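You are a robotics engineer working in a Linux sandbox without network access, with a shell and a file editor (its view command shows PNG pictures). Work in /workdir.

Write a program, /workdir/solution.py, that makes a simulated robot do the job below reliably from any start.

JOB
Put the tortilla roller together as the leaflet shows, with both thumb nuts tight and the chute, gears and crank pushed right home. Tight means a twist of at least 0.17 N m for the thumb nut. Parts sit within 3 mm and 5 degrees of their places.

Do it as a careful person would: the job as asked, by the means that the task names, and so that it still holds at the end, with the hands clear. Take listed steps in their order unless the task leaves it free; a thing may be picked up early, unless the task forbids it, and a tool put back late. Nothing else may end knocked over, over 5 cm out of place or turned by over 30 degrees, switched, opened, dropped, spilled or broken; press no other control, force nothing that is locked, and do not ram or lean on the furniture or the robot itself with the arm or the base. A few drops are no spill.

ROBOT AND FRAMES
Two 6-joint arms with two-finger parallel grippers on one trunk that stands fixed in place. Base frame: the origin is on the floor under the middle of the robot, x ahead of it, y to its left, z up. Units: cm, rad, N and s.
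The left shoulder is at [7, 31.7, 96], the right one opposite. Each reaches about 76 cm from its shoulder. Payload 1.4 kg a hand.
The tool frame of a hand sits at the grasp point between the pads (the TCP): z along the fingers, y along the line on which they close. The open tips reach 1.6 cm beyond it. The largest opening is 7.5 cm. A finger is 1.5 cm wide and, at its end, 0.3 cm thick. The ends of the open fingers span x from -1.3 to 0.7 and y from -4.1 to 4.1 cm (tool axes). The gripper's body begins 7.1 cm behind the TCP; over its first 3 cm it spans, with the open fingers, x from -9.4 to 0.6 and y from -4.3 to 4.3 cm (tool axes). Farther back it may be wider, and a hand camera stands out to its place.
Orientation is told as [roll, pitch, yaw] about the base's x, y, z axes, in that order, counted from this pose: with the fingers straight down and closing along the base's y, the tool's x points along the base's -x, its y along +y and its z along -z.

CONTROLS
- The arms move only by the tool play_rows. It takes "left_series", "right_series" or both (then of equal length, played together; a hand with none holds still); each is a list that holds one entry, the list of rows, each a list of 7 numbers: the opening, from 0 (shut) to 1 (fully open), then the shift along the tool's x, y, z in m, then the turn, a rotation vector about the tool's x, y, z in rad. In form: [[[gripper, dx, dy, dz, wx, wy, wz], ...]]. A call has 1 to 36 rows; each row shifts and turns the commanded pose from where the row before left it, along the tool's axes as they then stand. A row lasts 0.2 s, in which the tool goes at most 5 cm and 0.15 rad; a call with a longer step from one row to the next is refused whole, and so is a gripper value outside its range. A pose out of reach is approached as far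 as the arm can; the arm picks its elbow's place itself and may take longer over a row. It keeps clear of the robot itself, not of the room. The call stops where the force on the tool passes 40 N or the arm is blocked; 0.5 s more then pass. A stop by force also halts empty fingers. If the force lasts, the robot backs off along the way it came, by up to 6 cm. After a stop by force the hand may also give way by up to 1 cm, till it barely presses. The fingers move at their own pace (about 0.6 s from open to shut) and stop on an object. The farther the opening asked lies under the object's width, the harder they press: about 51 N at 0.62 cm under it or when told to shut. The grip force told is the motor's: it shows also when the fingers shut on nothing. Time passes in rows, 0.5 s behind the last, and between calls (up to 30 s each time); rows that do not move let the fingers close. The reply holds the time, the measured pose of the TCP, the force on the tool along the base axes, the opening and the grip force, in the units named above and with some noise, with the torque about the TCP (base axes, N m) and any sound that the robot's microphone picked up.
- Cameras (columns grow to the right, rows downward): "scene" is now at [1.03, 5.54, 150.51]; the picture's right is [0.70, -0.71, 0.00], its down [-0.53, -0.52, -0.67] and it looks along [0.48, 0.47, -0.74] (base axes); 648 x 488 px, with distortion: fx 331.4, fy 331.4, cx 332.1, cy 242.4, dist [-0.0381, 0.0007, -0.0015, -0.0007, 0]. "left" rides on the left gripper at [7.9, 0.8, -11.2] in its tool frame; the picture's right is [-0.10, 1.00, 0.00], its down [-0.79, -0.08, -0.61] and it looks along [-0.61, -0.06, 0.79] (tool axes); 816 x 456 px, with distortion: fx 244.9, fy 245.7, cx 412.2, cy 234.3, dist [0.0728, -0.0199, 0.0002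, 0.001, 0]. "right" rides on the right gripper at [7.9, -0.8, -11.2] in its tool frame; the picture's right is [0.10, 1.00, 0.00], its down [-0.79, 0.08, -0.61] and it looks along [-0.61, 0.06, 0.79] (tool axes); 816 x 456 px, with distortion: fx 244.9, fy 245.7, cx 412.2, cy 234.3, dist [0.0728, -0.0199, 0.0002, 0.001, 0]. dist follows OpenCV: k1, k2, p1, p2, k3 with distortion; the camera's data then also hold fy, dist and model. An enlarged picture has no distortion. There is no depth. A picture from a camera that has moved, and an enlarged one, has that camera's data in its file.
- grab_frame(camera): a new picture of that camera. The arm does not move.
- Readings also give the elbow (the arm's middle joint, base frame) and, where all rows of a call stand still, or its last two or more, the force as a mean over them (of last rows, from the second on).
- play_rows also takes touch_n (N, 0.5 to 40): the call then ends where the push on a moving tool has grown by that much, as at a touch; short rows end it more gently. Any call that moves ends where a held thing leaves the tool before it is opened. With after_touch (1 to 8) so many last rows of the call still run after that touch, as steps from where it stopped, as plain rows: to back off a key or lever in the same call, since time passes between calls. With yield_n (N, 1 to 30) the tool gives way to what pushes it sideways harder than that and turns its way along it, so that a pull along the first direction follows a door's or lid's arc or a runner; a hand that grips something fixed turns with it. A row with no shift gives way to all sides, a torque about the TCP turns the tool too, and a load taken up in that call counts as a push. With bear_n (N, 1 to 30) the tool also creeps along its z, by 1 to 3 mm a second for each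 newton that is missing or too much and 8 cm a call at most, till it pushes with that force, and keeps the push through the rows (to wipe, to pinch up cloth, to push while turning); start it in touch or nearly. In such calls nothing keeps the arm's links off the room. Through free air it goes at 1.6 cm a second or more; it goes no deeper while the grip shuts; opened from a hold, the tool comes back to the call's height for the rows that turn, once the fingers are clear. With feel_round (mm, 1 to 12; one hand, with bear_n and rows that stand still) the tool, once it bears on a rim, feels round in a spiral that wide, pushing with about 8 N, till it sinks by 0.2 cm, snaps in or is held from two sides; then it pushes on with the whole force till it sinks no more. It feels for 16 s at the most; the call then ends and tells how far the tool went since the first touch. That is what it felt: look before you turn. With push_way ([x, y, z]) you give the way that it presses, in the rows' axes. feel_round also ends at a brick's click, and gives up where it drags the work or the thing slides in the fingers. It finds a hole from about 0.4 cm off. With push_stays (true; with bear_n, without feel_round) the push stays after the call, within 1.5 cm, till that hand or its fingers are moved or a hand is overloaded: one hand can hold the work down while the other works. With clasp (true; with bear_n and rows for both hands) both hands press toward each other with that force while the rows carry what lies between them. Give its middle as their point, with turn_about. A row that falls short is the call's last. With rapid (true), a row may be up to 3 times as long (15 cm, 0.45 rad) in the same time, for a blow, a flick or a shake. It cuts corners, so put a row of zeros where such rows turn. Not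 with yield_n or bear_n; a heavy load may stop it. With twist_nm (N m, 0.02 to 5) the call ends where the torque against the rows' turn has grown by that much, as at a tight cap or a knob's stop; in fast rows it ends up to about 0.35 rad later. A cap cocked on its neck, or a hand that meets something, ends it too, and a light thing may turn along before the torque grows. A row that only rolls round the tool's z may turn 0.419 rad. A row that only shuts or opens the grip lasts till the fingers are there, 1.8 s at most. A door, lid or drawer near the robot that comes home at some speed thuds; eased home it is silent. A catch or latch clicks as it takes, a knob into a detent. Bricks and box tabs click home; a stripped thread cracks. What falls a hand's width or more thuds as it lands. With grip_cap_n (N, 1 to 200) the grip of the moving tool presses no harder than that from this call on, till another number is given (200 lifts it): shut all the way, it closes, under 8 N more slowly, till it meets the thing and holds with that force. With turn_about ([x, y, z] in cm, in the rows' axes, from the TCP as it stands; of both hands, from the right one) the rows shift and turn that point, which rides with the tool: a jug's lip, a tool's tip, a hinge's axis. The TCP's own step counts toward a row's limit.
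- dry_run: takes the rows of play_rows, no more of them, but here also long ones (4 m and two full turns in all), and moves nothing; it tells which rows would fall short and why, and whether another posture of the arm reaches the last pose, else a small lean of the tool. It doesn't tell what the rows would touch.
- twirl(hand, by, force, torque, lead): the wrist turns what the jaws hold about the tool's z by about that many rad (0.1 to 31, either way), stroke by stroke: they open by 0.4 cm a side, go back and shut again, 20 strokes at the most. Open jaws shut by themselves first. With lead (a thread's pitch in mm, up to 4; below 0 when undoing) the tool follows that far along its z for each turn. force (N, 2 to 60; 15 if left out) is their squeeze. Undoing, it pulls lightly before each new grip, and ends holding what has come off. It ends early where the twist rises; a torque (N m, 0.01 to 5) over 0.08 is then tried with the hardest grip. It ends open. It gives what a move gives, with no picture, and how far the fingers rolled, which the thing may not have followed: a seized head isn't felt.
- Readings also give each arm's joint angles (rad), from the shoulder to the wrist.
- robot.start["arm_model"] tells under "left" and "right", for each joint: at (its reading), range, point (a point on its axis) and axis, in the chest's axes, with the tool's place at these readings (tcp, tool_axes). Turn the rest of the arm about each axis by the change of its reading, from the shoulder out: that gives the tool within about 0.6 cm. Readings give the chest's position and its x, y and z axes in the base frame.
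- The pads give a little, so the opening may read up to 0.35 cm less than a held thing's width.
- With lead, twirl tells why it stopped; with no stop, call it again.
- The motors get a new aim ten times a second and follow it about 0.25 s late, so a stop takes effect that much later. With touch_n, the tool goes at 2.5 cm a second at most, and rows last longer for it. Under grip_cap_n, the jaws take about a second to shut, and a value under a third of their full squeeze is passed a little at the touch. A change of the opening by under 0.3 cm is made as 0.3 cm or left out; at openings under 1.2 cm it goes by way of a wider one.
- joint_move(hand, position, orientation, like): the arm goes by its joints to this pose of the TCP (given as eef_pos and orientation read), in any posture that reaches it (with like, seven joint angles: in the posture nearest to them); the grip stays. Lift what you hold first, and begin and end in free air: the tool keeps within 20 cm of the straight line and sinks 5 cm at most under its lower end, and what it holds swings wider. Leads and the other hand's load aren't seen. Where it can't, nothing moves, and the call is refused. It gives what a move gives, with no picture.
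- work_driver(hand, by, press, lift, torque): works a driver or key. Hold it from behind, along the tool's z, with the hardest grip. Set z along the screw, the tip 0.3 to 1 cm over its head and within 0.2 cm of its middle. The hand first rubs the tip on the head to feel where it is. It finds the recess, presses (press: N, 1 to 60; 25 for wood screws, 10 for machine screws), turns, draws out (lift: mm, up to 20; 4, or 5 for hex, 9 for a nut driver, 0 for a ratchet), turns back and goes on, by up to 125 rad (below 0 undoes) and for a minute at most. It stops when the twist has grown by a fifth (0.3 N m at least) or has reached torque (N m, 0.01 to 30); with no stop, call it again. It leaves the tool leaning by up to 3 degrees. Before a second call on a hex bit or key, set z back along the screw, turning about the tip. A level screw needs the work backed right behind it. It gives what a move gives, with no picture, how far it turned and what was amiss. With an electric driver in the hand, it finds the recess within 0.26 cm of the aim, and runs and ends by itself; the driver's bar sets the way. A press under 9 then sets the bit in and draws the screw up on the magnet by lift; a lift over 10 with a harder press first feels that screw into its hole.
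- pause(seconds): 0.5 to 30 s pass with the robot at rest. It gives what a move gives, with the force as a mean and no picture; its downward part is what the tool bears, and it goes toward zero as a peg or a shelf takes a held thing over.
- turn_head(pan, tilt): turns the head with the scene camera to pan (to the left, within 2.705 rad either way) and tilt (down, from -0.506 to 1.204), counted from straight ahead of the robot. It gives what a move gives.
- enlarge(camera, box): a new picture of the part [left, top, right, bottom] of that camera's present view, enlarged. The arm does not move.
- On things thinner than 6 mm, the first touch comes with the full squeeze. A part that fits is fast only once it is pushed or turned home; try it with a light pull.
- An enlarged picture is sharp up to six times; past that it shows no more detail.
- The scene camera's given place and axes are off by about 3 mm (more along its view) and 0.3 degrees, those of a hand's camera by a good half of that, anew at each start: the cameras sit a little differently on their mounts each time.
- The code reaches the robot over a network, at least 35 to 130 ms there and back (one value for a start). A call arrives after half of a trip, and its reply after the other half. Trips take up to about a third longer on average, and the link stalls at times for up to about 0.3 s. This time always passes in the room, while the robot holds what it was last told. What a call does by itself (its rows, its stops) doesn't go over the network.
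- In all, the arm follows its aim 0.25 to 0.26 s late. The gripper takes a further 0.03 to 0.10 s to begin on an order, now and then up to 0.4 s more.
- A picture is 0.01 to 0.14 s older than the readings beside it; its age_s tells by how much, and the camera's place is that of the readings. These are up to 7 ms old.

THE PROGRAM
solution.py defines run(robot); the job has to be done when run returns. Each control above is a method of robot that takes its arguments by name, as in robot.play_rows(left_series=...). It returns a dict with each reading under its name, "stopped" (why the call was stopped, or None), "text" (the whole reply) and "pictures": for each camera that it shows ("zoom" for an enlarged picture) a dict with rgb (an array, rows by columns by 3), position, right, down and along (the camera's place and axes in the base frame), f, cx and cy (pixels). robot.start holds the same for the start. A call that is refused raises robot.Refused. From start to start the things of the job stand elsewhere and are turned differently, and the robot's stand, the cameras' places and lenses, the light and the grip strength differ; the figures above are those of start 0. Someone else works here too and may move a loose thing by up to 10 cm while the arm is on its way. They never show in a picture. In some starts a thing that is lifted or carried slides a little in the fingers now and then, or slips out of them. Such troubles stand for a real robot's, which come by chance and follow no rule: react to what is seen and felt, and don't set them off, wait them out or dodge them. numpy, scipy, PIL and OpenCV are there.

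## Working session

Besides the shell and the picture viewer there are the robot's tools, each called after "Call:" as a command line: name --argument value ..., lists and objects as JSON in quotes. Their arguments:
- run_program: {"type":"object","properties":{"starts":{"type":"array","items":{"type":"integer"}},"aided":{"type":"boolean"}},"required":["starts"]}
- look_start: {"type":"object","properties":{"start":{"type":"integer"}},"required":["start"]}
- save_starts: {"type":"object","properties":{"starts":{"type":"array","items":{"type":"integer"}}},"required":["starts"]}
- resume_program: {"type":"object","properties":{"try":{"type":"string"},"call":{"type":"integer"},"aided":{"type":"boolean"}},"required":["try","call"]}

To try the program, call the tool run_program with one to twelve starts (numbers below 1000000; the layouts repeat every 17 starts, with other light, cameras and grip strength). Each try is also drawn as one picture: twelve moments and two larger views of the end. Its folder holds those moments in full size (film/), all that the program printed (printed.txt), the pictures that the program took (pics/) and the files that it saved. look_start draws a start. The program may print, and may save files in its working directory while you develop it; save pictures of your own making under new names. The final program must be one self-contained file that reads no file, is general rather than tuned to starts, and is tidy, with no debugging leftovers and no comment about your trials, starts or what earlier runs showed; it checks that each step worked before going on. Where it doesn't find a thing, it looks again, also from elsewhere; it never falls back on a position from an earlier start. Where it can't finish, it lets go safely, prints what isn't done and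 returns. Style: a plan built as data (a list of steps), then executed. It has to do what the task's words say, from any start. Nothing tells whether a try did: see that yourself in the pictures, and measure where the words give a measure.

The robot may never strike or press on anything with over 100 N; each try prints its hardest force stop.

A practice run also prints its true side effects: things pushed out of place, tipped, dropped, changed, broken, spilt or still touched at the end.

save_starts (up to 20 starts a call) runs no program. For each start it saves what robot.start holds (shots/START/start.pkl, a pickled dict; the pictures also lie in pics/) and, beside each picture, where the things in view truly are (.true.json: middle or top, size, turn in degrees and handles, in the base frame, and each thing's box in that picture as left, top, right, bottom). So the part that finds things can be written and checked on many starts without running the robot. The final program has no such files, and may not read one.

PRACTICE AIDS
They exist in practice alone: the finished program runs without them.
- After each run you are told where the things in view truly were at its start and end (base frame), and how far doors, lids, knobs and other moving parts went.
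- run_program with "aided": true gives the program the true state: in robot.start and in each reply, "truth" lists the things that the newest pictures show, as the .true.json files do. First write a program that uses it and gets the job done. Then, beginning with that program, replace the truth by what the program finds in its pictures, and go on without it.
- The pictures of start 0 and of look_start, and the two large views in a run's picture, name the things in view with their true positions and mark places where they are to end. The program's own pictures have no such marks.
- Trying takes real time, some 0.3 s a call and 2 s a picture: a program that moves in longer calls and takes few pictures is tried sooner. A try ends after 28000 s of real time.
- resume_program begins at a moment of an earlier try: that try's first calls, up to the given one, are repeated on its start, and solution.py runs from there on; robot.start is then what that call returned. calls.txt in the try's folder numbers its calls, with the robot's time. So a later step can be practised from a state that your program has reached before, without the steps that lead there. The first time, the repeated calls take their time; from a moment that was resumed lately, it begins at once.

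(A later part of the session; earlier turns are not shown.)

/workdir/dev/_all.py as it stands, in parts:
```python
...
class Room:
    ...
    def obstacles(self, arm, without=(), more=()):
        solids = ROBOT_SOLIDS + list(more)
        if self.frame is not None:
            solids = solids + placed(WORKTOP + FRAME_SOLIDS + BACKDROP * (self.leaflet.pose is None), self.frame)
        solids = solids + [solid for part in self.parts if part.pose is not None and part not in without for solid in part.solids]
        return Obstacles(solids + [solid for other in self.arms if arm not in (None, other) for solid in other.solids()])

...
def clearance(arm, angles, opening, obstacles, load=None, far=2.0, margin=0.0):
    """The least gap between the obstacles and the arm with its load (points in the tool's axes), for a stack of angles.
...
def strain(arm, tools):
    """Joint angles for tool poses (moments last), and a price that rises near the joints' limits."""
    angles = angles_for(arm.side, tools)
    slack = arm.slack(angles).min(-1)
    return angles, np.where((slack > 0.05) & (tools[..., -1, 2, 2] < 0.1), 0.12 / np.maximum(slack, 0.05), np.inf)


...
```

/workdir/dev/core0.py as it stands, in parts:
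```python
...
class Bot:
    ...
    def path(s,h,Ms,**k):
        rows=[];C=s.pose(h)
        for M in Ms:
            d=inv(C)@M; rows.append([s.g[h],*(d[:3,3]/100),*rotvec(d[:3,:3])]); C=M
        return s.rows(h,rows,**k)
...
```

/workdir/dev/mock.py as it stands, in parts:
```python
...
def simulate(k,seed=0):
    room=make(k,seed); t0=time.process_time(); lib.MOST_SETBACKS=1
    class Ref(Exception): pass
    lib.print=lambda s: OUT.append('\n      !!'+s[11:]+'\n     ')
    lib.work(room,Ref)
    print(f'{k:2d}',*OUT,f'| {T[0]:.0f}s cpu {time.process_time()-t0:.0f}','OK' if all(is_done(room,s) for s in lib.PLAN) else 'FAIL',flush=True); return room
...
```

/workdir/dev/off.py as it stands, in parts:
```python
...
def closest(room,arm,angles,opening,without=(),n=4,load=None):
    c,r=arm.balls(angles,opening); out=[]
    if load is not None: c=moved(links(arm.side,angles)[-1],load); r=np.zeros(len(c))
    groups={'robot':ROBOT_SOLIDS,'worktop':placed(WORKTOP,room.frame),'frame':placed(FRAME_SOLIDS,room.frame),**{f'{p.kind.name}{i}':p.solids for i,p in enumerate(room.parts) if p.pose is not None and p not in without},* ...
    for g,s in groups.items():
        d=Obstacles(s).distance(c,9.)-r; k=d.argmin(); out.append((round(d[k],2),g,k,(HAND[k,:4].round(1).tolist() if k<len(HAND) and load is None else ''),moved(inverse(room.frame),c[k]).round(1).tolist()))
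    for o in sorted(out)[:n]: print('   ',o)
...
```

```bash
cd /workdir && cat dev/mock.py && cat dev/off.py
```

```text
"""kinematic mock of the whole plan: no pictures, no physics"""
from run import *
import run as runmod
rng=np.random.default_rng(0); T=[0.]; OUT=[]; ROOM=[None]; V=[0]; SPIN={}
def put(arm,pose):
    r=arm.reading_for(pose); R=arm.link.readings
    R[arm.name+'_eef_pos']=r[:3,3]; R[arm.name+'_orientation']=Rotation.from_matrix(r[:3,:3]*[-1,1,-1]).as_euler('xyz')
def play(self,poses,openings=None,**o):
    T[0]+=.2*len(poses)+.6; put(self,poses[-1])
    if openings is not None: self.asked=openings[-1]
    self.link.readings[self.name+'_opening']=self.asked if self.asked>0 else (ROOM[0].carry.width if ROOM[0].carry else 2.25 if openings is not None else 0)
def grip(self,o,**k): self.asked=o; T[0]+=1.2; self.link.readings[self.name+'_opening']=o or 2.25; self.link.readings[self.name+'_wrist_torque']=[0,0,1]
Arm.play=play; Arm.grip=grip; Arm.bear=lambda *a,**k:None; Arm.check_mount=lambda s:None
lib.sight=lambda *a,**k:True
def refit(room,arm,part,shifts=(.5,),yaw=.06): part.pose=nudge(rng.normal(size=6)*[1,1,.3,0,0,.08]*shifts[0]*.2,part.centre)@part.pose
lib.refit=refit; lib.right_way_round=lambda k,p,*a:p
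def made_out(c):
    if not hasattr(c,'m'): c.m=1; c.held=nudge(rng.normal(size=6)*[.1,.02,.1,.005,.012,.005],(0,0,1))@c.held
    return True
Carry.made_out=made_out; Carry.measure=lambda c:True; Carry.gripping=lambda c:True
def gauge(room,slot):
    p=room.part_in(slot); park(room); out=room.frame[:3,:3]@slot.out; h=home_of(room,slot,p.pose); far=(p.pose-h)[:3,3]@out; p.pose=shift(*out*far*(far>.3))@h; return far
lib.gauge=gauge
def read_square(room,slot,attempt):
    axle,side=home_of(room,slot.shaft),np.sign(slot.place[0]); wanted=room.frame[:3,:3]@unit((side*.85,-.35,.45))
    look_from(room,moved(axle,side*9.8*X),lambda ways:-5*ways@wanted); return SPIN[slot.shaft.name]
lib.read_square=read_square
lib.read_hole=lambda room,part: look_from(room,part.centre,lambda ways:5*np.abs(np.abs(ways@part.pose[:3,0])-.75))
def tighten(room,slot):
    nut=room.part_in(slot); arm,tools=best_stroke(room,nut); arm.asked=NUT_OPENING; go_to(room,arm,shift(z=2.5)@tools[0]); OUT.append(f'T{arm.name[0]}{len(tools)*5}'); nut.pose=home_of(room,slot); T[0]+=130; park(room)
lib.search_from_head=lambda room: (clear_the_view(room,TABLE_SPOTS,SPOT_WEIGHTS),T.__setitem__(0,T[0]+8),[setattr(p,'lost',False) for p in room.parts])
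def _tr(room,slot,start,by,f=lib.turn_roller): f(room,slot,start,by); SPIN[slot.name]=start+by; OUT.append('turn')
lib.turn_roller=_tr
def locate(room): pass
for i,s in enumerate(lib.PLAN):
    if s.action is lib.tighten: lib.PLAN[i]=s._replace(action=tighten)
    if s.action is lib.locate_frame: lib.PLAN[i]=s._replace(action=locate)
def wrap_fn(owner,name,after):
    f=getattr(owner,name)
    def g(*a,**k): r=f(*a,**k); after(r,*a,**k); return r
    setattr(owner,name,g)
def _p(r,room,part,h):
    OUT.append(f'{part.kind.name[:2]}:{h.arm.name[0]}{h.cost:.0f}'+('~' if h.drag is not None else ''))
    if V[0]: print(part.kind.name,rel(room,part.pose),h.arm.name,round(h.cost,1),round(h.width,1),(inverse(room.frame)@part.pose@h.same@h.grip)[:3,1:].T.round(2).tolist())
wrap_fn(lib,'pinch',_p); wrap_fn(lib,'put_down',lambda r,c,e:OUT.append('>' if r else '>?'))
_route=lib.route
def route_(arm,a,b,*x,**k):
    t=time.process_time(); r=_route(arm,a,b,*x,**k); t=time.process_time()-t
    if r is None or t>3: OUT.append(f'[route {"FAIL" if r is None else "slow"} {t:.0f}s]'); pickle.dump((arm.name,arm.errors,a,b,x),open(f'/workdir/dev/cache/route_{K[0]}.pkl','wb'))
    return r
lib.route=route_; K=[0]
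def make(k,seed):
    global rng
    rng=np.random.default_rng(seed*100+k); K[0]=k
    room=surveyed(k); room.parts=room.parts[-2:]+room.parts[:-2]; ROOM[0]=room; T[0]=0; OUT.clear(); SPIN.update(rear=rng.uniform(-.8,.8),front=float(os.environ.get('SQ',rng.uniform(-.8,.8))))
    for a in room.arms: a.errors[a.ZEROS]=rng.normal(size=6)*a.SIZES[a.ZEROS]*.8; put(a,links(a.side,FOLDED)[-1]); a.home=FOLDED
    return room
def simulate(k,seed=0):
    room=make(k,seed); t0=time.process_time(); lib.MOST_SETBACKS=1
    class Ref(Exception): pass
    lib.print=lambda s: OUT.append('\n      !!'+s[11:]+'\n     ')
    lib.work(room,Ref)
    print(f'{k:2d}',*OUT,f'| {T[0]:.0f}s cpu {time.process_time()-t0:.0f}','OK' if all(is_done(room,s) for s in lib.PLAN) else 'FAIL',flush=True); return room
if __name__=='__main__':
    seed=int(sys.argv[1]); V[0]=len(sys.argv)==3
    for k in map(int,sys.argv[2:]): simulate(k,seed)
from full import *
def snapload(run,k,t):
    f=min(glob.glob(f'/workdir/runs/{run:03d}_start{k}/snap_*.pkl'),key=lambda f:abs(float(f.split('_')[-1][:-4])-t))
    room=pickle.load(open(f,'rb')); ROOM[0]=room; patch(room); return room
def closest(room,arm,angles,opening,without=(),n=4,load=None):
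    c,r=arm.balls(angles,opening); out=[]
    if load is not None: c=moved(links(arm.side,angles)[-1],load); r=np.zeros(len(c))
    groups={'robot':ROBOT_SOLIDS,'worktop':placed(WORKTOP,room.frame),'frame':placed(FRAME_SOLIDS,room.frame),**{f'{p.kind.name}{i}':p.solids for i,p in enumerate(room.parts) if p.pose is not None and p not in without},**{o.name:o.solids() for o in room.arms if o is not arm}}
    for g,s in groups.items():
        d=Obstacles(s).distance(c,9.)-r; k=d.argmin(); out.append((round(d[k],2),g,k,(HAND[k,:4].round(1).tolist() if k<len(HAND) and load is None else ''),moved(inverse(room.frame),c[k]).round(1).tolist()))
    for o in sorted(out)[:n]: print('   ',o)
def pic_of(run,k,call):
    """the zoom picture that this call took"""
    import json
    d=f'/workdir/runs/{run:03d}_start{k}/'; T=pickle.load(open(d+'times.pkl','rb'))
    n=sum('zoom' in t[3] for t in T[:call]); f=sorted(glob.glob(d+'pics/*_zoom.json'))[n-1]
    p=json.load(open(f)); p['rgb']=cv2.imread(f[:-4]+'png')[:,:,::-1]; return p
def stand_at(room,arm,p):
    """sets the readings to those of the picture, roughly (the given mount is taken from the start)"""
    cam=camera_pose(p); side=arm.side
    if not hasattr(arm,'given'): raise SystemExit('need arm.given')
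    M=cam@inverse(arm.given); old=arm.angles
    room.link.readings[arm.name+'_eef_pos']=M[:3,3]; room.link.readings[arm.name+'_orientation']=Rotation.from_matrix(M[:3,:3]*[-1,1,-1]).as_euler('xyz')
    arm.forget(np.abs(arm.angles-old)*1.2)
def given(room,run,k):
    import json
    for a in room.arms:
        s=json.load(open(f'/workdir/runs/{run:03d}_start{k}/pics/000_{a.name}.json')) if os.path.exists(f'/workdir/runs/{run:03d}_start{k}/pics/000_{a.name}.json') else None
        a.given=rigid(np.array([[-.1*a.side,1,0],[-.79,-.08*a.side,-.61],[-.61,-.06*a.side,.79]]).T,a.eye); u,_,v=np.linalg.svd(a.given[:3,:3]); a.given[:3,:3]=u@v
        a.given[:3,:3]=a.mount[:3,:3]
```

```bash
cd /workdir/dev && cat > x30.py <<'E'
from mock import *
import mock
keep={}
_rf=lib.reach_for
def rf(room,part,stages,opening):
    if part.kind in ROLLERS:
        from off import closest
        around = room.obstacles(None, [other for other in room.parts if other is part or other.kind in ROLLERS])
        for arm in room.hands:
            angles, prices = strain(arm, stages)
            g0,g1 = clearance(arm, angles[:, :2], opening, room.obstacles(None)).min(1), clearance(arm, angles[:, 2:], opening, around).min(1)
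            ok=np.isfinite(prices); print(arm.name,'reach',ok.sum(),'of',len(ok))
            for k in np.argsort(-np.where(ok,np.minimum(g0,g1),-9))[:3]:
                if not ok[k]: continue
                print('  ',k,k%2,round(prices[k],1),round(g0[k],2),round(g1[k],2))
                m=np.argmin(clearance(arm, angles[k, 2:], opening, around)); closest(room,arm,angles[k,2+m],opening,[p for p in room.parts if p.kind in ROLLERS],2)
        print('square',np.degrees(SPIN['front']))
        raise SystemExit
    return _rf(room,part,stages,opening)
lib.reach_for=rf
simulate(int(sys.argv[1]),0)
E
export OMP_NUM_THREADS=1; (timeout 300 python x30.py 5 > /tmp/a.txt 2>&1 &  timeout 300 python x30.py 15 > /tmp/b.txt 2>&1; wait); cat /tmp/a.txt /tmp/b.txt
```

```text
left reach 9 of 144
   16 0 0.3 -0.13 0.9
    (np.float64(-6.75), 'right', np.int64(116), '', [17.9, -15.7, 25.7])
    (np.float64(0.9), 'bar6', np.int64(3), [0.5, 0.2, 1.4, 0.1], [9.7, -3.4, 12.1])
   12 0 0.2 -0.13 -0.03
    (np.float64(-4.99), 'right', np.int64(93), [-5.7, 3.2, -8.3, 1.6], [12.5, -10.7, 20.3])
    (np.float64(-0.03), 'frame', np.int64(24), [0.3, -0.4, -0.4, 0.3], [8.7, -6.3, 10.9])
   8 0 0.1 -0.37 -0.95
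    (np.float64(-5.39), 'right', np.int64(104), [-8.7, 3.7, -7.9, 1.4], [13.2, -9.4, 19.9])
    (np.float64(-0.95), 'frame', np.int64(54), [-0.1, -0.9, -3.0, 0.7], [8.2, -6.1, 10.1])
right reach 9 of 144
   32 0 0.5 -0.02 1.0
    (np.float64(1.0), 'bar6', np.int64(3), [0.5, 0.2, 1.4, 0.1], [9.7, -1.6, 10.7])
    (np.float64(1.1), 'frame', np.int64(2), [0.5, -0.2, 1.4, 0.1], [9.7, -3.1, 8.7])
   34 0 0.2 -0.1 1.04
    (np.float64(1.04), 'hopper10', np.int64(108), [8.5, 0.0, -12.2, 2.8], [28.7, -2.7, 9.9])
    (np.float64(3.5), 'bar5', np.int64(113), '', [32.3, -32.0, 42.9])
   30 0 0.2 -0.1 0.96
    (np.float64(0.96), 'bar6', np.int64(10), [-1.4, -0.3, 0.4, 0.2], [9.9, -2.4, 11.5])
    (np.float64(1.16), 'frame', np.int64(0), [-0.5, -0.2, 1.4, 0.1], [9.8, -1.4, 10.5])
square 28.22993214692254
left reach 6 of 144
   16 0 0.3 -0.0 0.9
    (np.float64(-9.13), 'right', np.int64(116), '', [18.1, -9.3, 26.3])
    (np.float64(0.9), 'bar5', np.int64(35), [0.3, 0.4, -1.1, 0.3], [9.9, -2.2, 12.2])
   12 0 0.1 -0.02 -0.03
    (np.float64(-4.86), 'right', np.int64(93), [-5.7, 3.2, -8.3, 1.6], [12.5, -10.7, 20.3])
    (np.float64(-0.03), 'frame', np.int64(24), [0.3, -0.4, -0.4, 0.3], [8.7, -6.3, 10.9])
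   8 0 0.1 -0.37 -0.95
    (np.float64(-5.41), 'right', np.int64(104), [-8.7, 3.7, -7.9, 1.4], [13.2, -7.1, 21.1])
    (np.float64(-0.95), 'frame', np.int64(54), [-0.1, -0.9, -3.0, 0.7], [8.2, -5.9, 10.9])
right reach 10 of 144
   34 0 0.2 0.03 0.98
    (np.float64(0.98), 'hopper10', np.int64(108), [8.5, 0.0, -12.2, 2.8], [28.7, -2.7, 9.9])
    (np.float64(3.5), 'bar5', np.int64(113), '', [32.2, -31.7, 43.1])
   30 0 0.2 -0.01 0.96
    (np.float64(0.96), 'bar5', np.int64(10), [-1.4, -0.3, 0.4, 0.2], [9.9, -2.1, 11.5])
    (np.float64(1.16), 'frame', np.int64(1), [-0.5, 0.2, 1.4, 0.1], [9.8, -3.0, 8.7])
   32 0 0.8 -0.01 1.0
    (np.float64(1.0), 'bar5', np.int64(3), [0.5, 0.2, 1.4, 0.1], [9.7, -1.5, 10.6])
    (np.float64(1.1), 'frame', np.int64(3), [0.5, 0.2, 1.4, 0.1], [9.7, -1.5, 10.6])
square 28.951980124110914
```

```bash
cd /workdir/dev && sed -i 's/m=np.argmin(clearance(arm, angles\[k, 2:\], opening, around)); closest(room,arm,angles\[k,2+m\],opening,\[p for p in room.parts if p.kind in ROLLERS\],2)/m=np.argmin(clearance(arm, angles[k, :2], opening, room.obstacles(None))); print("    m",m); closest(room,arm,angles[k,m],opening,[],3)/' x30.py; export OMP_NUM_THREADS=1; timeout 300 python x30.py 5; grep -n "def rod" -A8 ../src/*.py; grep -n "class Obstacles" -A32 ../src/*.py
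```

```text
left reach 9 of 144
   16 0 0.3 -0.13 0.9
    m 1
    (np.float64(-7.95), 'right', np.int64(105), [-4.4, 0.0, -12.0, 3.5], [14.6, -8.9, 22.1])
    (np.float64(-0.13), 'forming roller4', np.int64(7), [-0.2, 0.2, 1.0, 0.2], [10.4, -1.6, 11.3])
    (np.float64(0.9), 'bar6', np.int64(9), [0.4, 0.2, 1.0, 0.2], [9.8, -1.6, 11.3])
   12 0 0.2 -0.13 -0.03
    m 1
    (np.float64(-6.71), 'right', np.int64(107), [-8.2, 0.0, -10.5, 2.3], [14.8, -8.9, 22.2])
    (np.float64(-0.13), 'forming roller4', np.int64(7), [-0.2, 0.2, 1.0, 0.2], [10.1, -1.6, 11.3])
    (np.float64(0.25), 'bar6', np.int64(25), [0.3, 0.4, -0.4, 0.3], [9.2, -2.0, 12.3])
   8 0 0.1 -0.37 -0.95
    m 1
    (np.float64(-5.6), 'right', np.int64(103), [-8.7, 0.0, -7.9, 1.4], [12.6, -8.3, 21.1])
    (np.float64(-0.37), 'bar6', np.int64(25), [0.3, 0.4, -0.4, 0.3], [8.6, -1.8, 12.0])
    (np.float64(-0.33), 'frame', np.int64(34), [0.3, -0.4, -1.1, 0.3], [8.3, -4.8, 11.2])
right reach 9 of 144
   32 0 0.5 -0.02 1.0
    m 1
    (np.float64(-0.02), 'forming roller4', np.int64(3), [0.5, 0.2, 1.4, 0.1], [10.8, -1.4, 10.9])
    (np.float64(1.96), 'bar6', np.int64(3), [0.5, 0.2, 1.4, 0.1], [10.8, -1.4, 10.9])
    (np.float64(2.14), 'frame', np.int64(3), [0.5, 0.2, 1.4, 0.1], [10.8, -1.4, 10.9])
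   34 0 0.2 -0.1 1.04
    m 1
    (np.float64(-0.1), 'forming roller4', np.int64(4), [-0.9, -0.2, 1.0, 0.2], [11.1, -1.6, 11.3])
    (np.float64(2.07), 'bar6', np.int64(0), [-0.5, -0.2, 1.4, 0.1], [10.9, -1.4, 10.8])
    (np.float64(2.23), 'frame', np.int64(0), [-0.5, -0.2, 1.4, 0.1], [10.9, -1.4, 10.8])
   30 0 0.2 -0.1 0.96
    m 1
    (np.float64(-0.1), 'forming roller4', np.int64(4), [-0.9, -0.2, 1.0, 0.2], [10.7, -1.7, 11.5])
    (np.float64(1.81), 'bar6', np.int64(4), [-0.9, -0.2, 1.0, 0.2], [10.7, -1.7, 11.5])
    (np.float64(2.01), 'frame', np.int64(1), [-0.5, 0.2, 1.4, 0.1], [10.7, -3.6, 9.7])
square 28.22993214692254
../src/b_shape.py:132:def rod(radius, low, high, centre=(0, 0), at=np.eye(4)):
../src/b_shape.py-133-    return at @ shift(*centre, (low + high) / 2), np.array([radius, radius, (high - low) / 2]), True
../src/b_shape.py-134-
../src/b_shape.py-135-
../src/b_shape.py-136-def placed(solids, pose):
../src/b_shape.py-137-    return [(pose @ M, half, is_round) for M, half, is_round in solids]
../src/b_shape.py-138-
../src/b_shape.py-139-
../src/b_shape.py-140-def skin(solids, step=1.2):
../src/b_shape.py:155:class Obstacles:
../src/b_shape.py-156-    def __init__(self, solids):
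../src/b_shape.py-157-        poses = np.array([solid[0] for solid in solids])
../src/b_shape.py-158-        self.axes, self.centres = poses[:, :3, :3], poses[:, :3, 3]
../src/b_shape.py-159-        self.halves = np.array([solid[1] for solid in solids])
../src/b_shape.py-160-        self.round = np.array([solid[2] for solid in solids])
../src/b_shape.py-161-        self.spans = np.einsum('mij,mj->mi', np.abs(self.axes), self.halves)
../src/b_shape.py-162-
../src/b_shape.py-163-    def distance(self, points, far):
../src/b_shape.py-164-        """How far each point lies from the nearest solid (below 0: inside), up to `far`."""
../src/b_shape.py-165-        flat = np.ascontiguousarray(points.reshape(-1, 3).T)
../src/b_shape.py-166-        least = np.full(flat.shape[1], far)
../src/b_shape.py-167-        low, high = flat.min(1) - far, flat.max(1) + far
../src/b_shape.py-168-        for k in np.flatnonzero(((self.centres + self.spans > low) & (self.centres - self.spans < high)).all(1)):
../src/b_shape.py-169-            own = np.abs(self.axes[k].T @ flat - (self.centres[k] @ self.axes[k])[:, None])
../src/b_shape.py-170-            if self.round[k]:
../src/b_shape.py-171-                own[0], own[1] = np.hypot(own[0], own[1]), 0
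../src/b_shape.py-172-            own -= self.halves[k][:, None]
../src/b_shape.py-173-            least = np.minimum(least, np.sqrt((np.maximum(own, 0) ** 2).sum(0)) + np.minimum(own.max(0), 0))
../src/b_shape.py-174-        return least.reshape(points.shape[:-1])
```

```bash
cd /workdir/dev && python - <<'E'
import sys; sys.path.insert(0,'/workdir')
s=open('mock.py').read()
s=s.replace("far=(p.pose-h)[:3,3]@out; p.pose=","far=(p.pose-h)[:3,3]@out; OUT.append(f'({far:.1f})') if far>.25 and p.kind not in (CHUTE,NUT) else 0; far*=far<slot.loose; p.pose=")
open('mock.py','w').write(s)
E
cd /workdir; grep -h "let go" runs/053_start*/log.txt | head -0; for d in runs/053_start*; do awk '/== lay the forming/{f=1} /== put a bearing bar on the left/{f=0} f&&/let go/' $d/log.txt | tail -1; done; cd dev; export OMP_NUM_THREADS=1; (python mock.py 0 5 13 > /tmp/a.txt 2>&1 & python mock.py 0 15 4 > /tmp/b.txt 2>&1; wait); cat /tmp/a.txt /tmp/b.txt
```

```text
  let go [ 0.06 -2.11 10.6 ] [18.3  0.6 -0.1]
  let go [ 0.01 -2.16 11.07] [19.4 -0.2 -0.2]
  let go [ 0.04 -2.11 10.67] [19.5  0.4 -0. ]
  let go [-0.2  -2.13 10.45] [19.8  3.1 -0.7]
  let go [-0.07 -2.14 11.07] [9.6 0.6 0.3]
  let go [-0.02 -2.15 10.39] [19.9 -0.1  0. ]
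  let go [ 0.07 -2.1  10.21] [19.1  0.1 -0.2]
  let go [ 0.05 -2.09 10.72] [20.  -0.1 -0. ]
  let go [ 0.05 -2.09 10.73] [20.8  0.2 -0.1]
 5 ba:l23 > ch:r2 pl:l21 > pl:l1 fo:l4 (1.5) ba:l2 ba:l3 nu:l1 Tl155 nu:l2 Tr125 ge:l3 ge:l2 turn cr:l5 ho:r1 | 775s cpu 33 OK
13 ba:l23 > ch:r2 pl:l20~ pl:l3 fo:l4 (1.2) ba:l2 ba:r11~ ba:r3 nu:l1 Tl145 nu:r1 Tr155 ge:l3 ge:l2 turn cr:r5 ho:r1 | 800s cpu 72 OK
15 ba:l23 > ch:r11 > ch:l2 [route slow 6s] pl:l7 fo:l4 (1.2) ba:l2 ba:l12~ ba:l3 nu:l1 Tl155 nu:r1 Tr125 ge:l2 ge:l3 turn cr:r5 ho:r1 | 804s cpu 67 OK
 4 ch:r2 pl:l3 fo:l4 (1.2) ba:l2 ba:l2 nu:l1 Tl155 nu:l1 Tr125 ge:l3 ge:l15 > ge:l3 turn cr:r5 ho:r1 | 752s cpu 34 OK
```

```bash
cd /workdir && df -h /workdir | tail -1 && du -sh runs && free -m && cp -r src /tmp/src_54
```

```text
/dev/vda        252G   12G   70G  15% /
9.9G	runs
               total        used        free      shared  buff/cache   available
Mem:            3984         393        3434          13         437        3591
Swap:              0           0           0
```

Call:
run_program --starts '[35,36,37,38,39,40,41,46,51]'

```text
start 35: the program ran to its end; ended at 1110 s after 649 calls; force stops 0; side effects: none; picture: runs/054_start35/film.png
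truly, at the start (base frame, cm): tortilla chute middle [59.4, -10.7, 76.9], turned -92.0 degrees; plain roller middle [64.6, 35.9, 76.8], turned -87.0 degrees; forming roller middle [57.4, 35.1, 76.8], turned -87.0 degrees; bearing bar middle [69.0, 6.9, 75.0], turned -161.0 degrees; bearing bar middle [36.7, 12.9, 75.0], turned -118.0 degrees; roller gear middle [47.0, 42.5, 76.8], turned -55.0 degrees; roller gear middle [36.5, 26.2, 76.0], turned -37.0 degrees; roller crank middle [38.6, -25.3, 75.1], turned -92.0 degrees; dough hopper middle [54.3, -29.0, 77.9], turned -119.0 degrees; thumb nut middle [37.8, 6.0, 74.8], turned -88.0 degrees; thumb nut middle [41.1, -8.3, 74.8], turned 109.0 degrees; drying board middle [57.2, 35.3, 74.7], turned -87.0 degrees
truly, at the end (base frame, cm): tortilla chute middle [53.5, 7.8, 78.1], turned -90.0 degrees; plain roller middle [56.6, 8.3, 83.5], turned -90.0 degrees; forming roller middle [52.4, 7.8, 83.5], turned -90.0 degrees; bearing bar middle [54.5, 0.2, 85.2], turned -90.0 degrees; bearing bar middle [54.5, 15.8, 85.2], turned -91.0 degrees; roller gear middle [52.4, 17.5, 83.4], turned 90.0 degrees; roller gear middle [56.6, 17.5, 83.4], turned 90.0 degrees; roller crank middle [55.5, -4.0, 84.4], turned -90.0 degrees; dough hopper middle [54.5, 7.8, 87.1], turned -90.0 degrees; thumb nut middle [54.5, 15.8, 87.0], turned -143.0 degrees; thumb nut middle [54.5, 0.2, 87.0], turned 120.0 degrees
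Setback at "clear the way for the chute": the bar is not where it was.
Setback at "lay the forming roller in the front slots": the left arm was stopped: stopped in row 4 (left hand): the held thing left the tool; the commanded pose is now the measured one.
Setback at "put a bearing bar on the left wall": the bar is not held well.
Setback at "put the crank on the forming roller": the crank has slipped.
== end (call 647, t=1109, real 1423)
undone 0

start 36: the program ran to its end; ended at 1153 s after 592 calls; force stops 0; side effects: none; picture: runs/054_start36/film.png
truly, at the start (base frame, cm): tortilla chute middle [53.6, -9.5, 76.9], turned 94.0 degrees; plain roller middle [65.6, 35.8, 76.0], turned -77.0 degrees; forming roller middle [43.8, 34.6, 76.8], turned -84.0 degrees; bearing bar middle [41.7, -3.7, 75.0], turned -5.0 degrees; bearing bar middle [44.9, -33.2, 75.0], turned -145.0 degrees; roller gear middle [35.8, 50.7, 76.1], turned 1.0 degrees; roller gear middle [35.5, 39.8, 76.8], turned -19.0 degrees; roller crank middle [38.2, -17.8, 75.1], turned -98.0 degrees; dough hopper middle [65.8, -27.7, 77.9], turned 169.0 degrees; thumb nut middle [39.8, 18.6, 74.8], turned 95.0 degrees; thumb nut middle [40.8, 5.1, 74.8], turned 139.0 degrees; drying board middle [43.5, 34.8, 74.7], turned -84.0 degrees
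truly, at the end (base frame, cm): tortilla chute middle [53.5, 7.8, 78.1], turned -90.0 degrees; plain roller middle [56.6, 8.4, 83.5], turned -90.0 degrees; forming roller middle [52.4, 7.9, 83.5], turned -90.0 degrees; bearing bar middle [54.5, 15.8, 85.2], turned 90.0 degrees; bearing bar middle [54.5, 0.1, 85.2], turned -92.0 degrees; roller gear middle [35.8, 50.7, 76.1], turned 1.0 degrees; roller gear middle [56.6, 17.5, 83.4], turned 90.0 degrees; roller crank middle [38.2, -17.8, 75.1], turned -98.0 degrees; dough hopper middle [65.8, -27.7, 77.9], turned 169.0 degrees; thumb nut middle [54.5, 15.8, 87.0], turned 121.0 degrees; thumb nut middle [54.5, 0.2, 87.0], turned 79.0 degrees; drying board middle [43.5, 34.8, 74.7], turned -84.0 degrees
Setback at "put a bearing bar on the left wall": the bar is not where it was.
Setback at "put a gear on the forming roller": no gear is to be seen.
Setback at "put a gear on the forming roller": no gear is to be seen.
Setback at "put a gear on the forming roller": no gear is to be seen.
Setback at "put a gear on the forming roller": no gear is to be seen.
== end (call 590, t=1152, real 1501)
undone 5

start 37: the program ran to its end; ended at 963 s after 554 calls; force stops 0; side effects: none; picture: runs/054_start37/film.png
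truly, at the start (base frame, cm): tortilla chute middle [56.3, -21.6, 76.9], turned -89.0 degrees; plain roller middle [52.9, 30.1, 76.8], turned -83.0 degrees; forming roller middle [45.8, 28.7, 76.8], turned -83.0 degrees; bearing bar middle [40.6, 8.6, 75.0], turned -54.0 degrees; bearing bar middle [40.0, -21.2, 75.0], turned -73.0 degrees; roller gear middle [30.3, 35.6, 74.8], turned 23.0 degrees; roller gear middle [39.4, 22.6, 76.8], turned 160.0 degrees; roller crank middle [41.5, -35.9, 75.1], turned -75.0 degrees; dough hopper middle [73.1, -33.2, 77.9], turned 78.0 degrees; thumb nut middle [37.2, 1.0, 74.8], turned -127.0 degrees; thumb nut middle [39.3, -3.6, 74.8], turned 91.0 degrees; drying board middle [45.6, 28.8, 74.7], turned -83.0 degrees
truly, at the end (base frame, cm): tortilla chute middle [53.4, -1.8, 78.1], turned -90.0 degrees; plain roller middle [56.6, -1.7, 83.5], turned -90.0 degrees; forming roller middle [52.4, -2.1, 83.5], turned -90.0 degrees; bearing bar middle [54.5, 5.8, 85.2], turned -90.0 degrees; bearing bar middle [54.5, -9.8, 85.2], turned -89.0 degrees; roller gear middle [52.4, 7.6, 83.4], turned 90.0 degrees; roller gear middle [56.6, 7.5, 83.4], turned -90.0 degrees; roller crank middle [55.5, -14.0, 84.4], turned -90.0 degrees; dough hopper middle [54.5, -2.2, 87.1], turned 91.0 degrees; thumb nut middle [54.5, 5.8, 87.0], turned -178.0 degrees; thumb nut middle [54.5, -9.8, 87.0], turned -38.0 degrees; drying board middle [45.6, 28.9, 74.7], turned -83.0 degrees
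Setback at "set the chute on the base": the right arm was stopped: stopped in row 4 (right hand): the held thing left the tool; the commanded pose is now the measured one.
== end (call 552, t=962, real 1237)
undone 0

start 38: the program ran to its end; ended at 1036 s after 581 calls; force stops 0; side effects: none; picture: runs/054_start38/film.png
truly, at the start (base frame, cm): tortilla chute middle [57.0, -10.9, 76.9], turned -78.0 degrees; plain roller middle [60.1, 36.4, 76.8], turned -77.0 degrees; forming roller middle [53.2, 34.3, 76.8], turned -77.0 degrees; bearing bar middle [35.6, 17.8, 75.0], turned -171.0 degrees; bearing bar middle [37.9, -11.1, 75.0], turned 47.0 degrees; roller gear middle [44.2, 52.5, 76.1], turned -1.0 degrees; roller gear middle [45.5, 34.9, 76.8], turned 70.0 degrees; roller crank middle [40.3, -20.3, 75.1], turned -81.0 degrees; dough hopper middle [62.4, -29.6, 77.9], turned 179.0 degrees; thumb nut middle [37.2, 6.4, 74.8], turned -78.0 degrees; thumb nut middle [38.1, 2.0, 74.8], turned -18.0 degrees; drying board middle [52.9, 34.5, 74.7], turned -77.0 degrees
truly, at the end (base frame, cm): tortilla chute middle [53.5, 7.8, 78.1], turned -90.0 degrees; plain roller middle [56.6, 8.3, 83.5], turned -90.0 degrees; forming roller middle [52.4, 7.9, 83.5], turned -90.0 degrees; bearing bar middle [54.5, 15.8, 85.2], turned -91.0 degrees; bearing bar middle [54.5, 0.2, 85.2], turned 90.0 degrees; roller gear middle [52.4, 17.6, 83.4], turned 90.0 degrees; roller gear middle [56.6, 17.5, 83.4], turned -90.0 degrees; roller crank middle [55.5, -4.0, 84.4], turned -91.0 degrees; dough hopper middle [54.5, 7.8, 87.1], turned -90.0 degrees; thumb nut middle [54.5, 15.8, 87.0], turned -41.0 degrees; thumb nut middle [54.5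, 0.2, 87.0], turned -140.0 degrees; drying board middle [52.9, 34.5, 74.7], turned -77.0 degrees
== end (call 579, t=1035, real 1300)
undone 0

start 39: the program ran to its end; ended at 1107 s after 628 calls; force stops 0; side effects: none; picture: runs/054_start39/film.png
truly, at the start (base frame, cm): tortilla chute middle [55.2, -9.3, 76.9], turned -94.0 degrees; plain roller middle [66.0, 24.9, 76.0], turned -129.0 degrees; forming roller middle [51.2, 35.3, 76.8], turned -90.0 degrees; bearing bar middle [35.1, 3.1, 75.0], turned -5.0 degrees; bearing bar middle [41.8, 15.0, 75.1], turned -89.0 degrees; roller gear middle [43.8, 39.0, 76.8], turned -90.0 degrees; roller gear middle [43.4, 34.8, 76.8], turned 19.0 degrees; roller crank middle [37.7, -11.2, 75.1], turned -60.0 degrees; dough hopper middle [56.7, -30.6, 77.9], turned 86.0 degrees; thumb nut middle [36.9, 28.2, 74.8], turned 66.0 degrees; thumb nut middle [49.5, 20.2, 74.8], turned 58.0 degrees; drying board middle [51.0, 35.5, 74.7], turned -90.0 degrees
truly, at the end (base frame, cm): tortilla chute middle [53.4, 7.8, 78.1], turned -90.0 degrees; plain roller middle [56.6, 8.2, 83.5], turned -90.0 degrees; forming roller middle [52.4, 7.7, 83.5], turned -90.0 degrees; bearing bar middle [54.5, 15.8, 85.2], turned 90.0 degrees; bearing bar middle [54.5, 0.2, 85.2], turned -90.0 degrees; roller gear middle [56.6, 17.5, 83.4], turned 90.0 degrees; roller gear middle [52.4, 17.5, 83.4], turned -90.0 degrees; roller crank middle [55.5, -4.0, 84.4], turned -91.0 degrees; dough hopper middle [54.5, 7.8, 87.1], turned 91.0 degrees; thumb nut middle [54.5, 0.2, 87.0], turned 64.0 degrees; thumb nut middle [54.5, 15.8, 87.0], turned 55.0 degrees; drying board middle [50.9, 35.5, 74.7], turned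 -90.0 degrees
Setback at "put a gear on the plain roller": the left arm was stopped: stopped in row 7 (left hand): the held thing left the tool; the commanded pose is now the measured one.
== end (call 626, t=1106, real 1335)
undone 0

start 40: the program ran to its end; ended at 1054 s after 656 calls; force stops 3, the hardest at 54 N; side effects: none; picture: runs/054_start40/film.png
truly, at the start (base frame, cm): tortilla chute middle [57.4, -18.9, 76.9], turned 64.0 degrees; plain roller middle [66.6, 30.7, 76.8], turned -87.0 degrees; forming roller middle [59.4, 29.8, 76.8], turned -87.0 degrees; bearing bar middle [36.7, -9.7, 75.0], turned -93.0 degrees; bearing bar middle [38.0, 20.9, 75.0], turned 53.0 degrees; roller gear middle [51.8, 33.1, 76.8], turned -87.0 degrees; roller gear middle [52.2, 26.2, 76.8], turned -87.0 degrees; roller crank middle [38.8, -19.1, 75.1], turned -97.0 degrees; dough hopper middle [41.9, -37.2, 77.9], turned -180.0 degrees; thumb nut middle [37.0, 2.7, 74.8], turned 35.0 degrees; thumb nut middle [36.0, -5.2, 74.8], turned -46.0 degrees; drying board middle [59.2, 30.0, 74.7], turned -87.0 degrees
truly, at the end (base frame, cm): tortilla chute middle [53.4, 2.8, 78.1], turned -90.0 degrees; plain roller middle [56.6, 3.3, 83.5], turned -90.0 degrees; forming roller middle [52.4, 2.9, 83.5], turned -90.0 degrees; bearing bar middle [54.5, -4.8, 85.2], turned -90.0 degrees; bearing bar middle [54.5, 10.8, 85.2], turned 90.0 degrees; roller gear middle [52.4, 12.6, 83.4], turned 90.0 degrees; roller gear middle [56.7, 12.5, 83.4], turned -90.0 degrees; roller crank middle [55.5, -8.9, 84.4], turned -90.0 degrees; dough hopper middle [54.5, 2.9, 87.1], turned -90.0 degrees; thumb nut middle [54.5, 10.8, 87.0], turned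 -20.0 degrees; thumb nut middle [54.5, -4.8, 87.0], turned 178.0 degrees
== end (call 654, t=1053, real 1379)
undone 0

start 41: the program ran to its end; ended at 1110 s after 566 calls; force stops 2, the hardest at 42 N; side effects: none; picture: runs/054_start41/film.png
truly, at the start (base frame, cm): tortilla chute middle [55.4, -14.8, 76.9], turned -94.0 degrees; plain roller middle [75.9, 40.2, 76.0], turned 111.0 degrees; forming roller middle [56.0, 29.6, 76.8], turned -77.0 degrees; bearing bar middle [36.9, 15.2, 75.0], turned 140.0 degrees; bearing bar middle [42.8, -12.0, 75.0], turned -34.0 degrees; roller gear middle [36.4, 28.0, 76.0], turned 69.0 degrees; roller gear middle [49.6, 24.7, 76.8], turned -77.0 degrees; roller crank middle [42.7, -30.2, 75.1], turned -77.0 degrees; dough hopper middle [58.2, -32.9, 77.9], turned 78.0 degrees; thumb nut middle [41.6, 4.8, 74.8], turned -101.0 degrees; thumb nut middle [38.6, -0.6, 74.8], turned -127.0 degrees; drying board middle [55.8, 29.7, 74.7], turned -77.0 degrees
truly, at the end (base frame, cm): tortilla chute middle [53.4, 2.8, 78.1], turned -90.0 degrees; plain roller middle [56.6, 3.3, 83.5], turned -90.0 degrees; forming roller middle [52.4, 2.9, 83.5], turned -90.0 degrees; bearing bar middle [54.5, 10.8, 85.2], turned 90.0 degrees; bearing bar middle [54.5, -4.7, 85.2], turned -90.0 degrees; roller gear middle [52.3, 12.6, 83.4], turned -90.0 degrees; roller gear middle [56.6, 12.5, 83.4], turned -90.0 degrees; roller crank middle [55.5, -8.8, 84.4], turned -89.0 degrees; dough hopper middle [54.5, 2.9, 87.1], turned 90.0 degrees; thumb nut middle [54.5, -4.8, 87.0], turned -39.0 degrees; thumb nut middle [54.5, 10.8, 87.0], turned -106.0 degrees
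Setback at "lay the plain roller in the rear slots": the hand met something on its way to the plain roller.
== end (call 564, t=1108, real 1356)
undone 0

start 46: the program ran to its end; ended at 1167 s after 645 calls; force stops 0; side effects: none; picture: runs/054_start46/film.png
truly, at the start (base frame, cm): tortilla chute middle [64.8, -1.2, 76.9], turned 89.0 degrees; plain roller middle [58.9, 48.5, 76.8], turned -90.0 degrees; forming roller middle [51.7, 47.9, 76.8], turned -90.0 degrees; bearing bar middle [55.4, 29.5, 75.0], turned 95.0 degrees; bearing bar middle [47.3, -1.8, 75.0], turned -66.0 degrees; roller gear middle [44.3, 51.6, 76.8], turned -90.0 degrees; roller gear middle [38.9, 27.9, 76.1], turned -15.0 degrees; roller crank middle [41.5, -14.5, 75.1], turned -100.0 degrees; dough hopper middle [60.3, -18.0, 77.9], turned 174.0 degrees; thumb nut middle [40.7, 20.3, 74.8], turned 138.0 degrees; thumb nut middle [38.2, 11.9, 74.8], turned -59.0 degrees; drying board middle [51.5, 48.1, 74.7], turned -90.0 degrees
truly, at the end (base frame, cm): tortilla chute middle [58.4, 17.9, 78.1], turned -90.0 degrees; plain roller middle [61.6, 18.2, 83.5], turned -90.0 degrees; forming roller middle [57.4, 17.8, 83.5], turned -90.0 degrees; bearing bar middle [59.5, 10.1, 85.2], turned 92.0 degrees; bearing bar middle [59.5, 25.7, 85.2], turned -90.0 degrees; roller gear middle [57.3, 27.5, 83.4], turned 90.0 degrees; roller gear middle [61.6, 27.4, 83.4], turned 90.0 degrees; roller crank middle [60.6, 6.1, 84.4], turned -88.0 degrees; dough hopper middle [59.6, 18.1, 87.1], turned -90.0 degrees; thumb nut middle [59.5, 25.8, 87.0], turned 20.0 degrees; thumb nut middle [59.5, 10.2, 87.0], turned -14.0 degrees; drying board middle [51.6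, 48.1, 74.7], turned -90.0 degrees
Setback at "put a bearing bar on the left wall": the bar is not where it was.
== end (call 643, t=1166, real 1431)
undone 0

start 51: the program ran to its end; ended at 942 s after 533 calls; force stops 0; side effects: none; picture: runs/054_start51/film.png
truly, at the start (base frame, cm): tortilla chute middle [56.9, 28.0, 76.9], turned -2.0 degrees; plain roller middle [34.5, 63.0, 76.0], turned -49.0 degrees; forming roller middle [15.4, 55.9, 76.8], turned -50.0 degrees; bearing bar middle [42.0, 15.5, 75.0], turned 128.0 degrees; bearing bar middle [36.5, 24.8, 75.0], turned -122.0 degrees; roller gear middle [4.3, 59.4, 76.8], turned -58.0 degrees; roller gear middle [10.9, 49.5, 76.8], turned -111.0 degrees; roller crank middle [48.9, 10.8, 75.1], turned -66.0 degrees; dough hopper middle [74.9, 17.6, 77.9], turned -40.0 degrees; thumb nut middle [32.4, 48.1, 74.8], turned 31.0 degrees; thumb nut middle [25.5, 29.7, 74.8], turned -120.0 degrees; drying board middle [15.1, 55.9, 74.7], turned -50.0 degrees
truly, at the end (base frame, cm): tortilla chute middle [42.7, 39.9, 78.1], turned -46.0 degrees; plain roller middle [44.8, 42.3, 83.5], turned -45.0 degrees; forming roller middle [42.2, 39.0, 83.5], turned -45.0 degrees; bearing bar middle [49.0, 35.2, 85.2], turned 135.0 degrees; bearing bar middle [38.0, 46.1, 85.2], turned -41.0 degrees; roller gear middle [35.3, 45.8, 83.4], turned 135.0 degrees; roller gear middle [38.2, 49.0, 83.4], turned -43.0 degrees; roller crank middle [52.7, 33.0, 84.4], turned -45.0 degrees; dough hopper middle [43.5, 40.7, 87.1], turned -46.0 degrees; thumb nut middle [38.0, 46.2, 87.0], turned 12.0 degrees; thumb nut middle [49.0, 35.1, 87.0], turned -174.0 degrees; drying board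 middle [15.1, 55.9, 74.7], turned -50.0 degrees
Setback at "set the chute on the base": the hand met something on its way to the chute.
Setback at "start a thumb nut on the left stud": the hand met something on its way to the nut.
== end (call 531, t=942, real 1181)
undone 0
```

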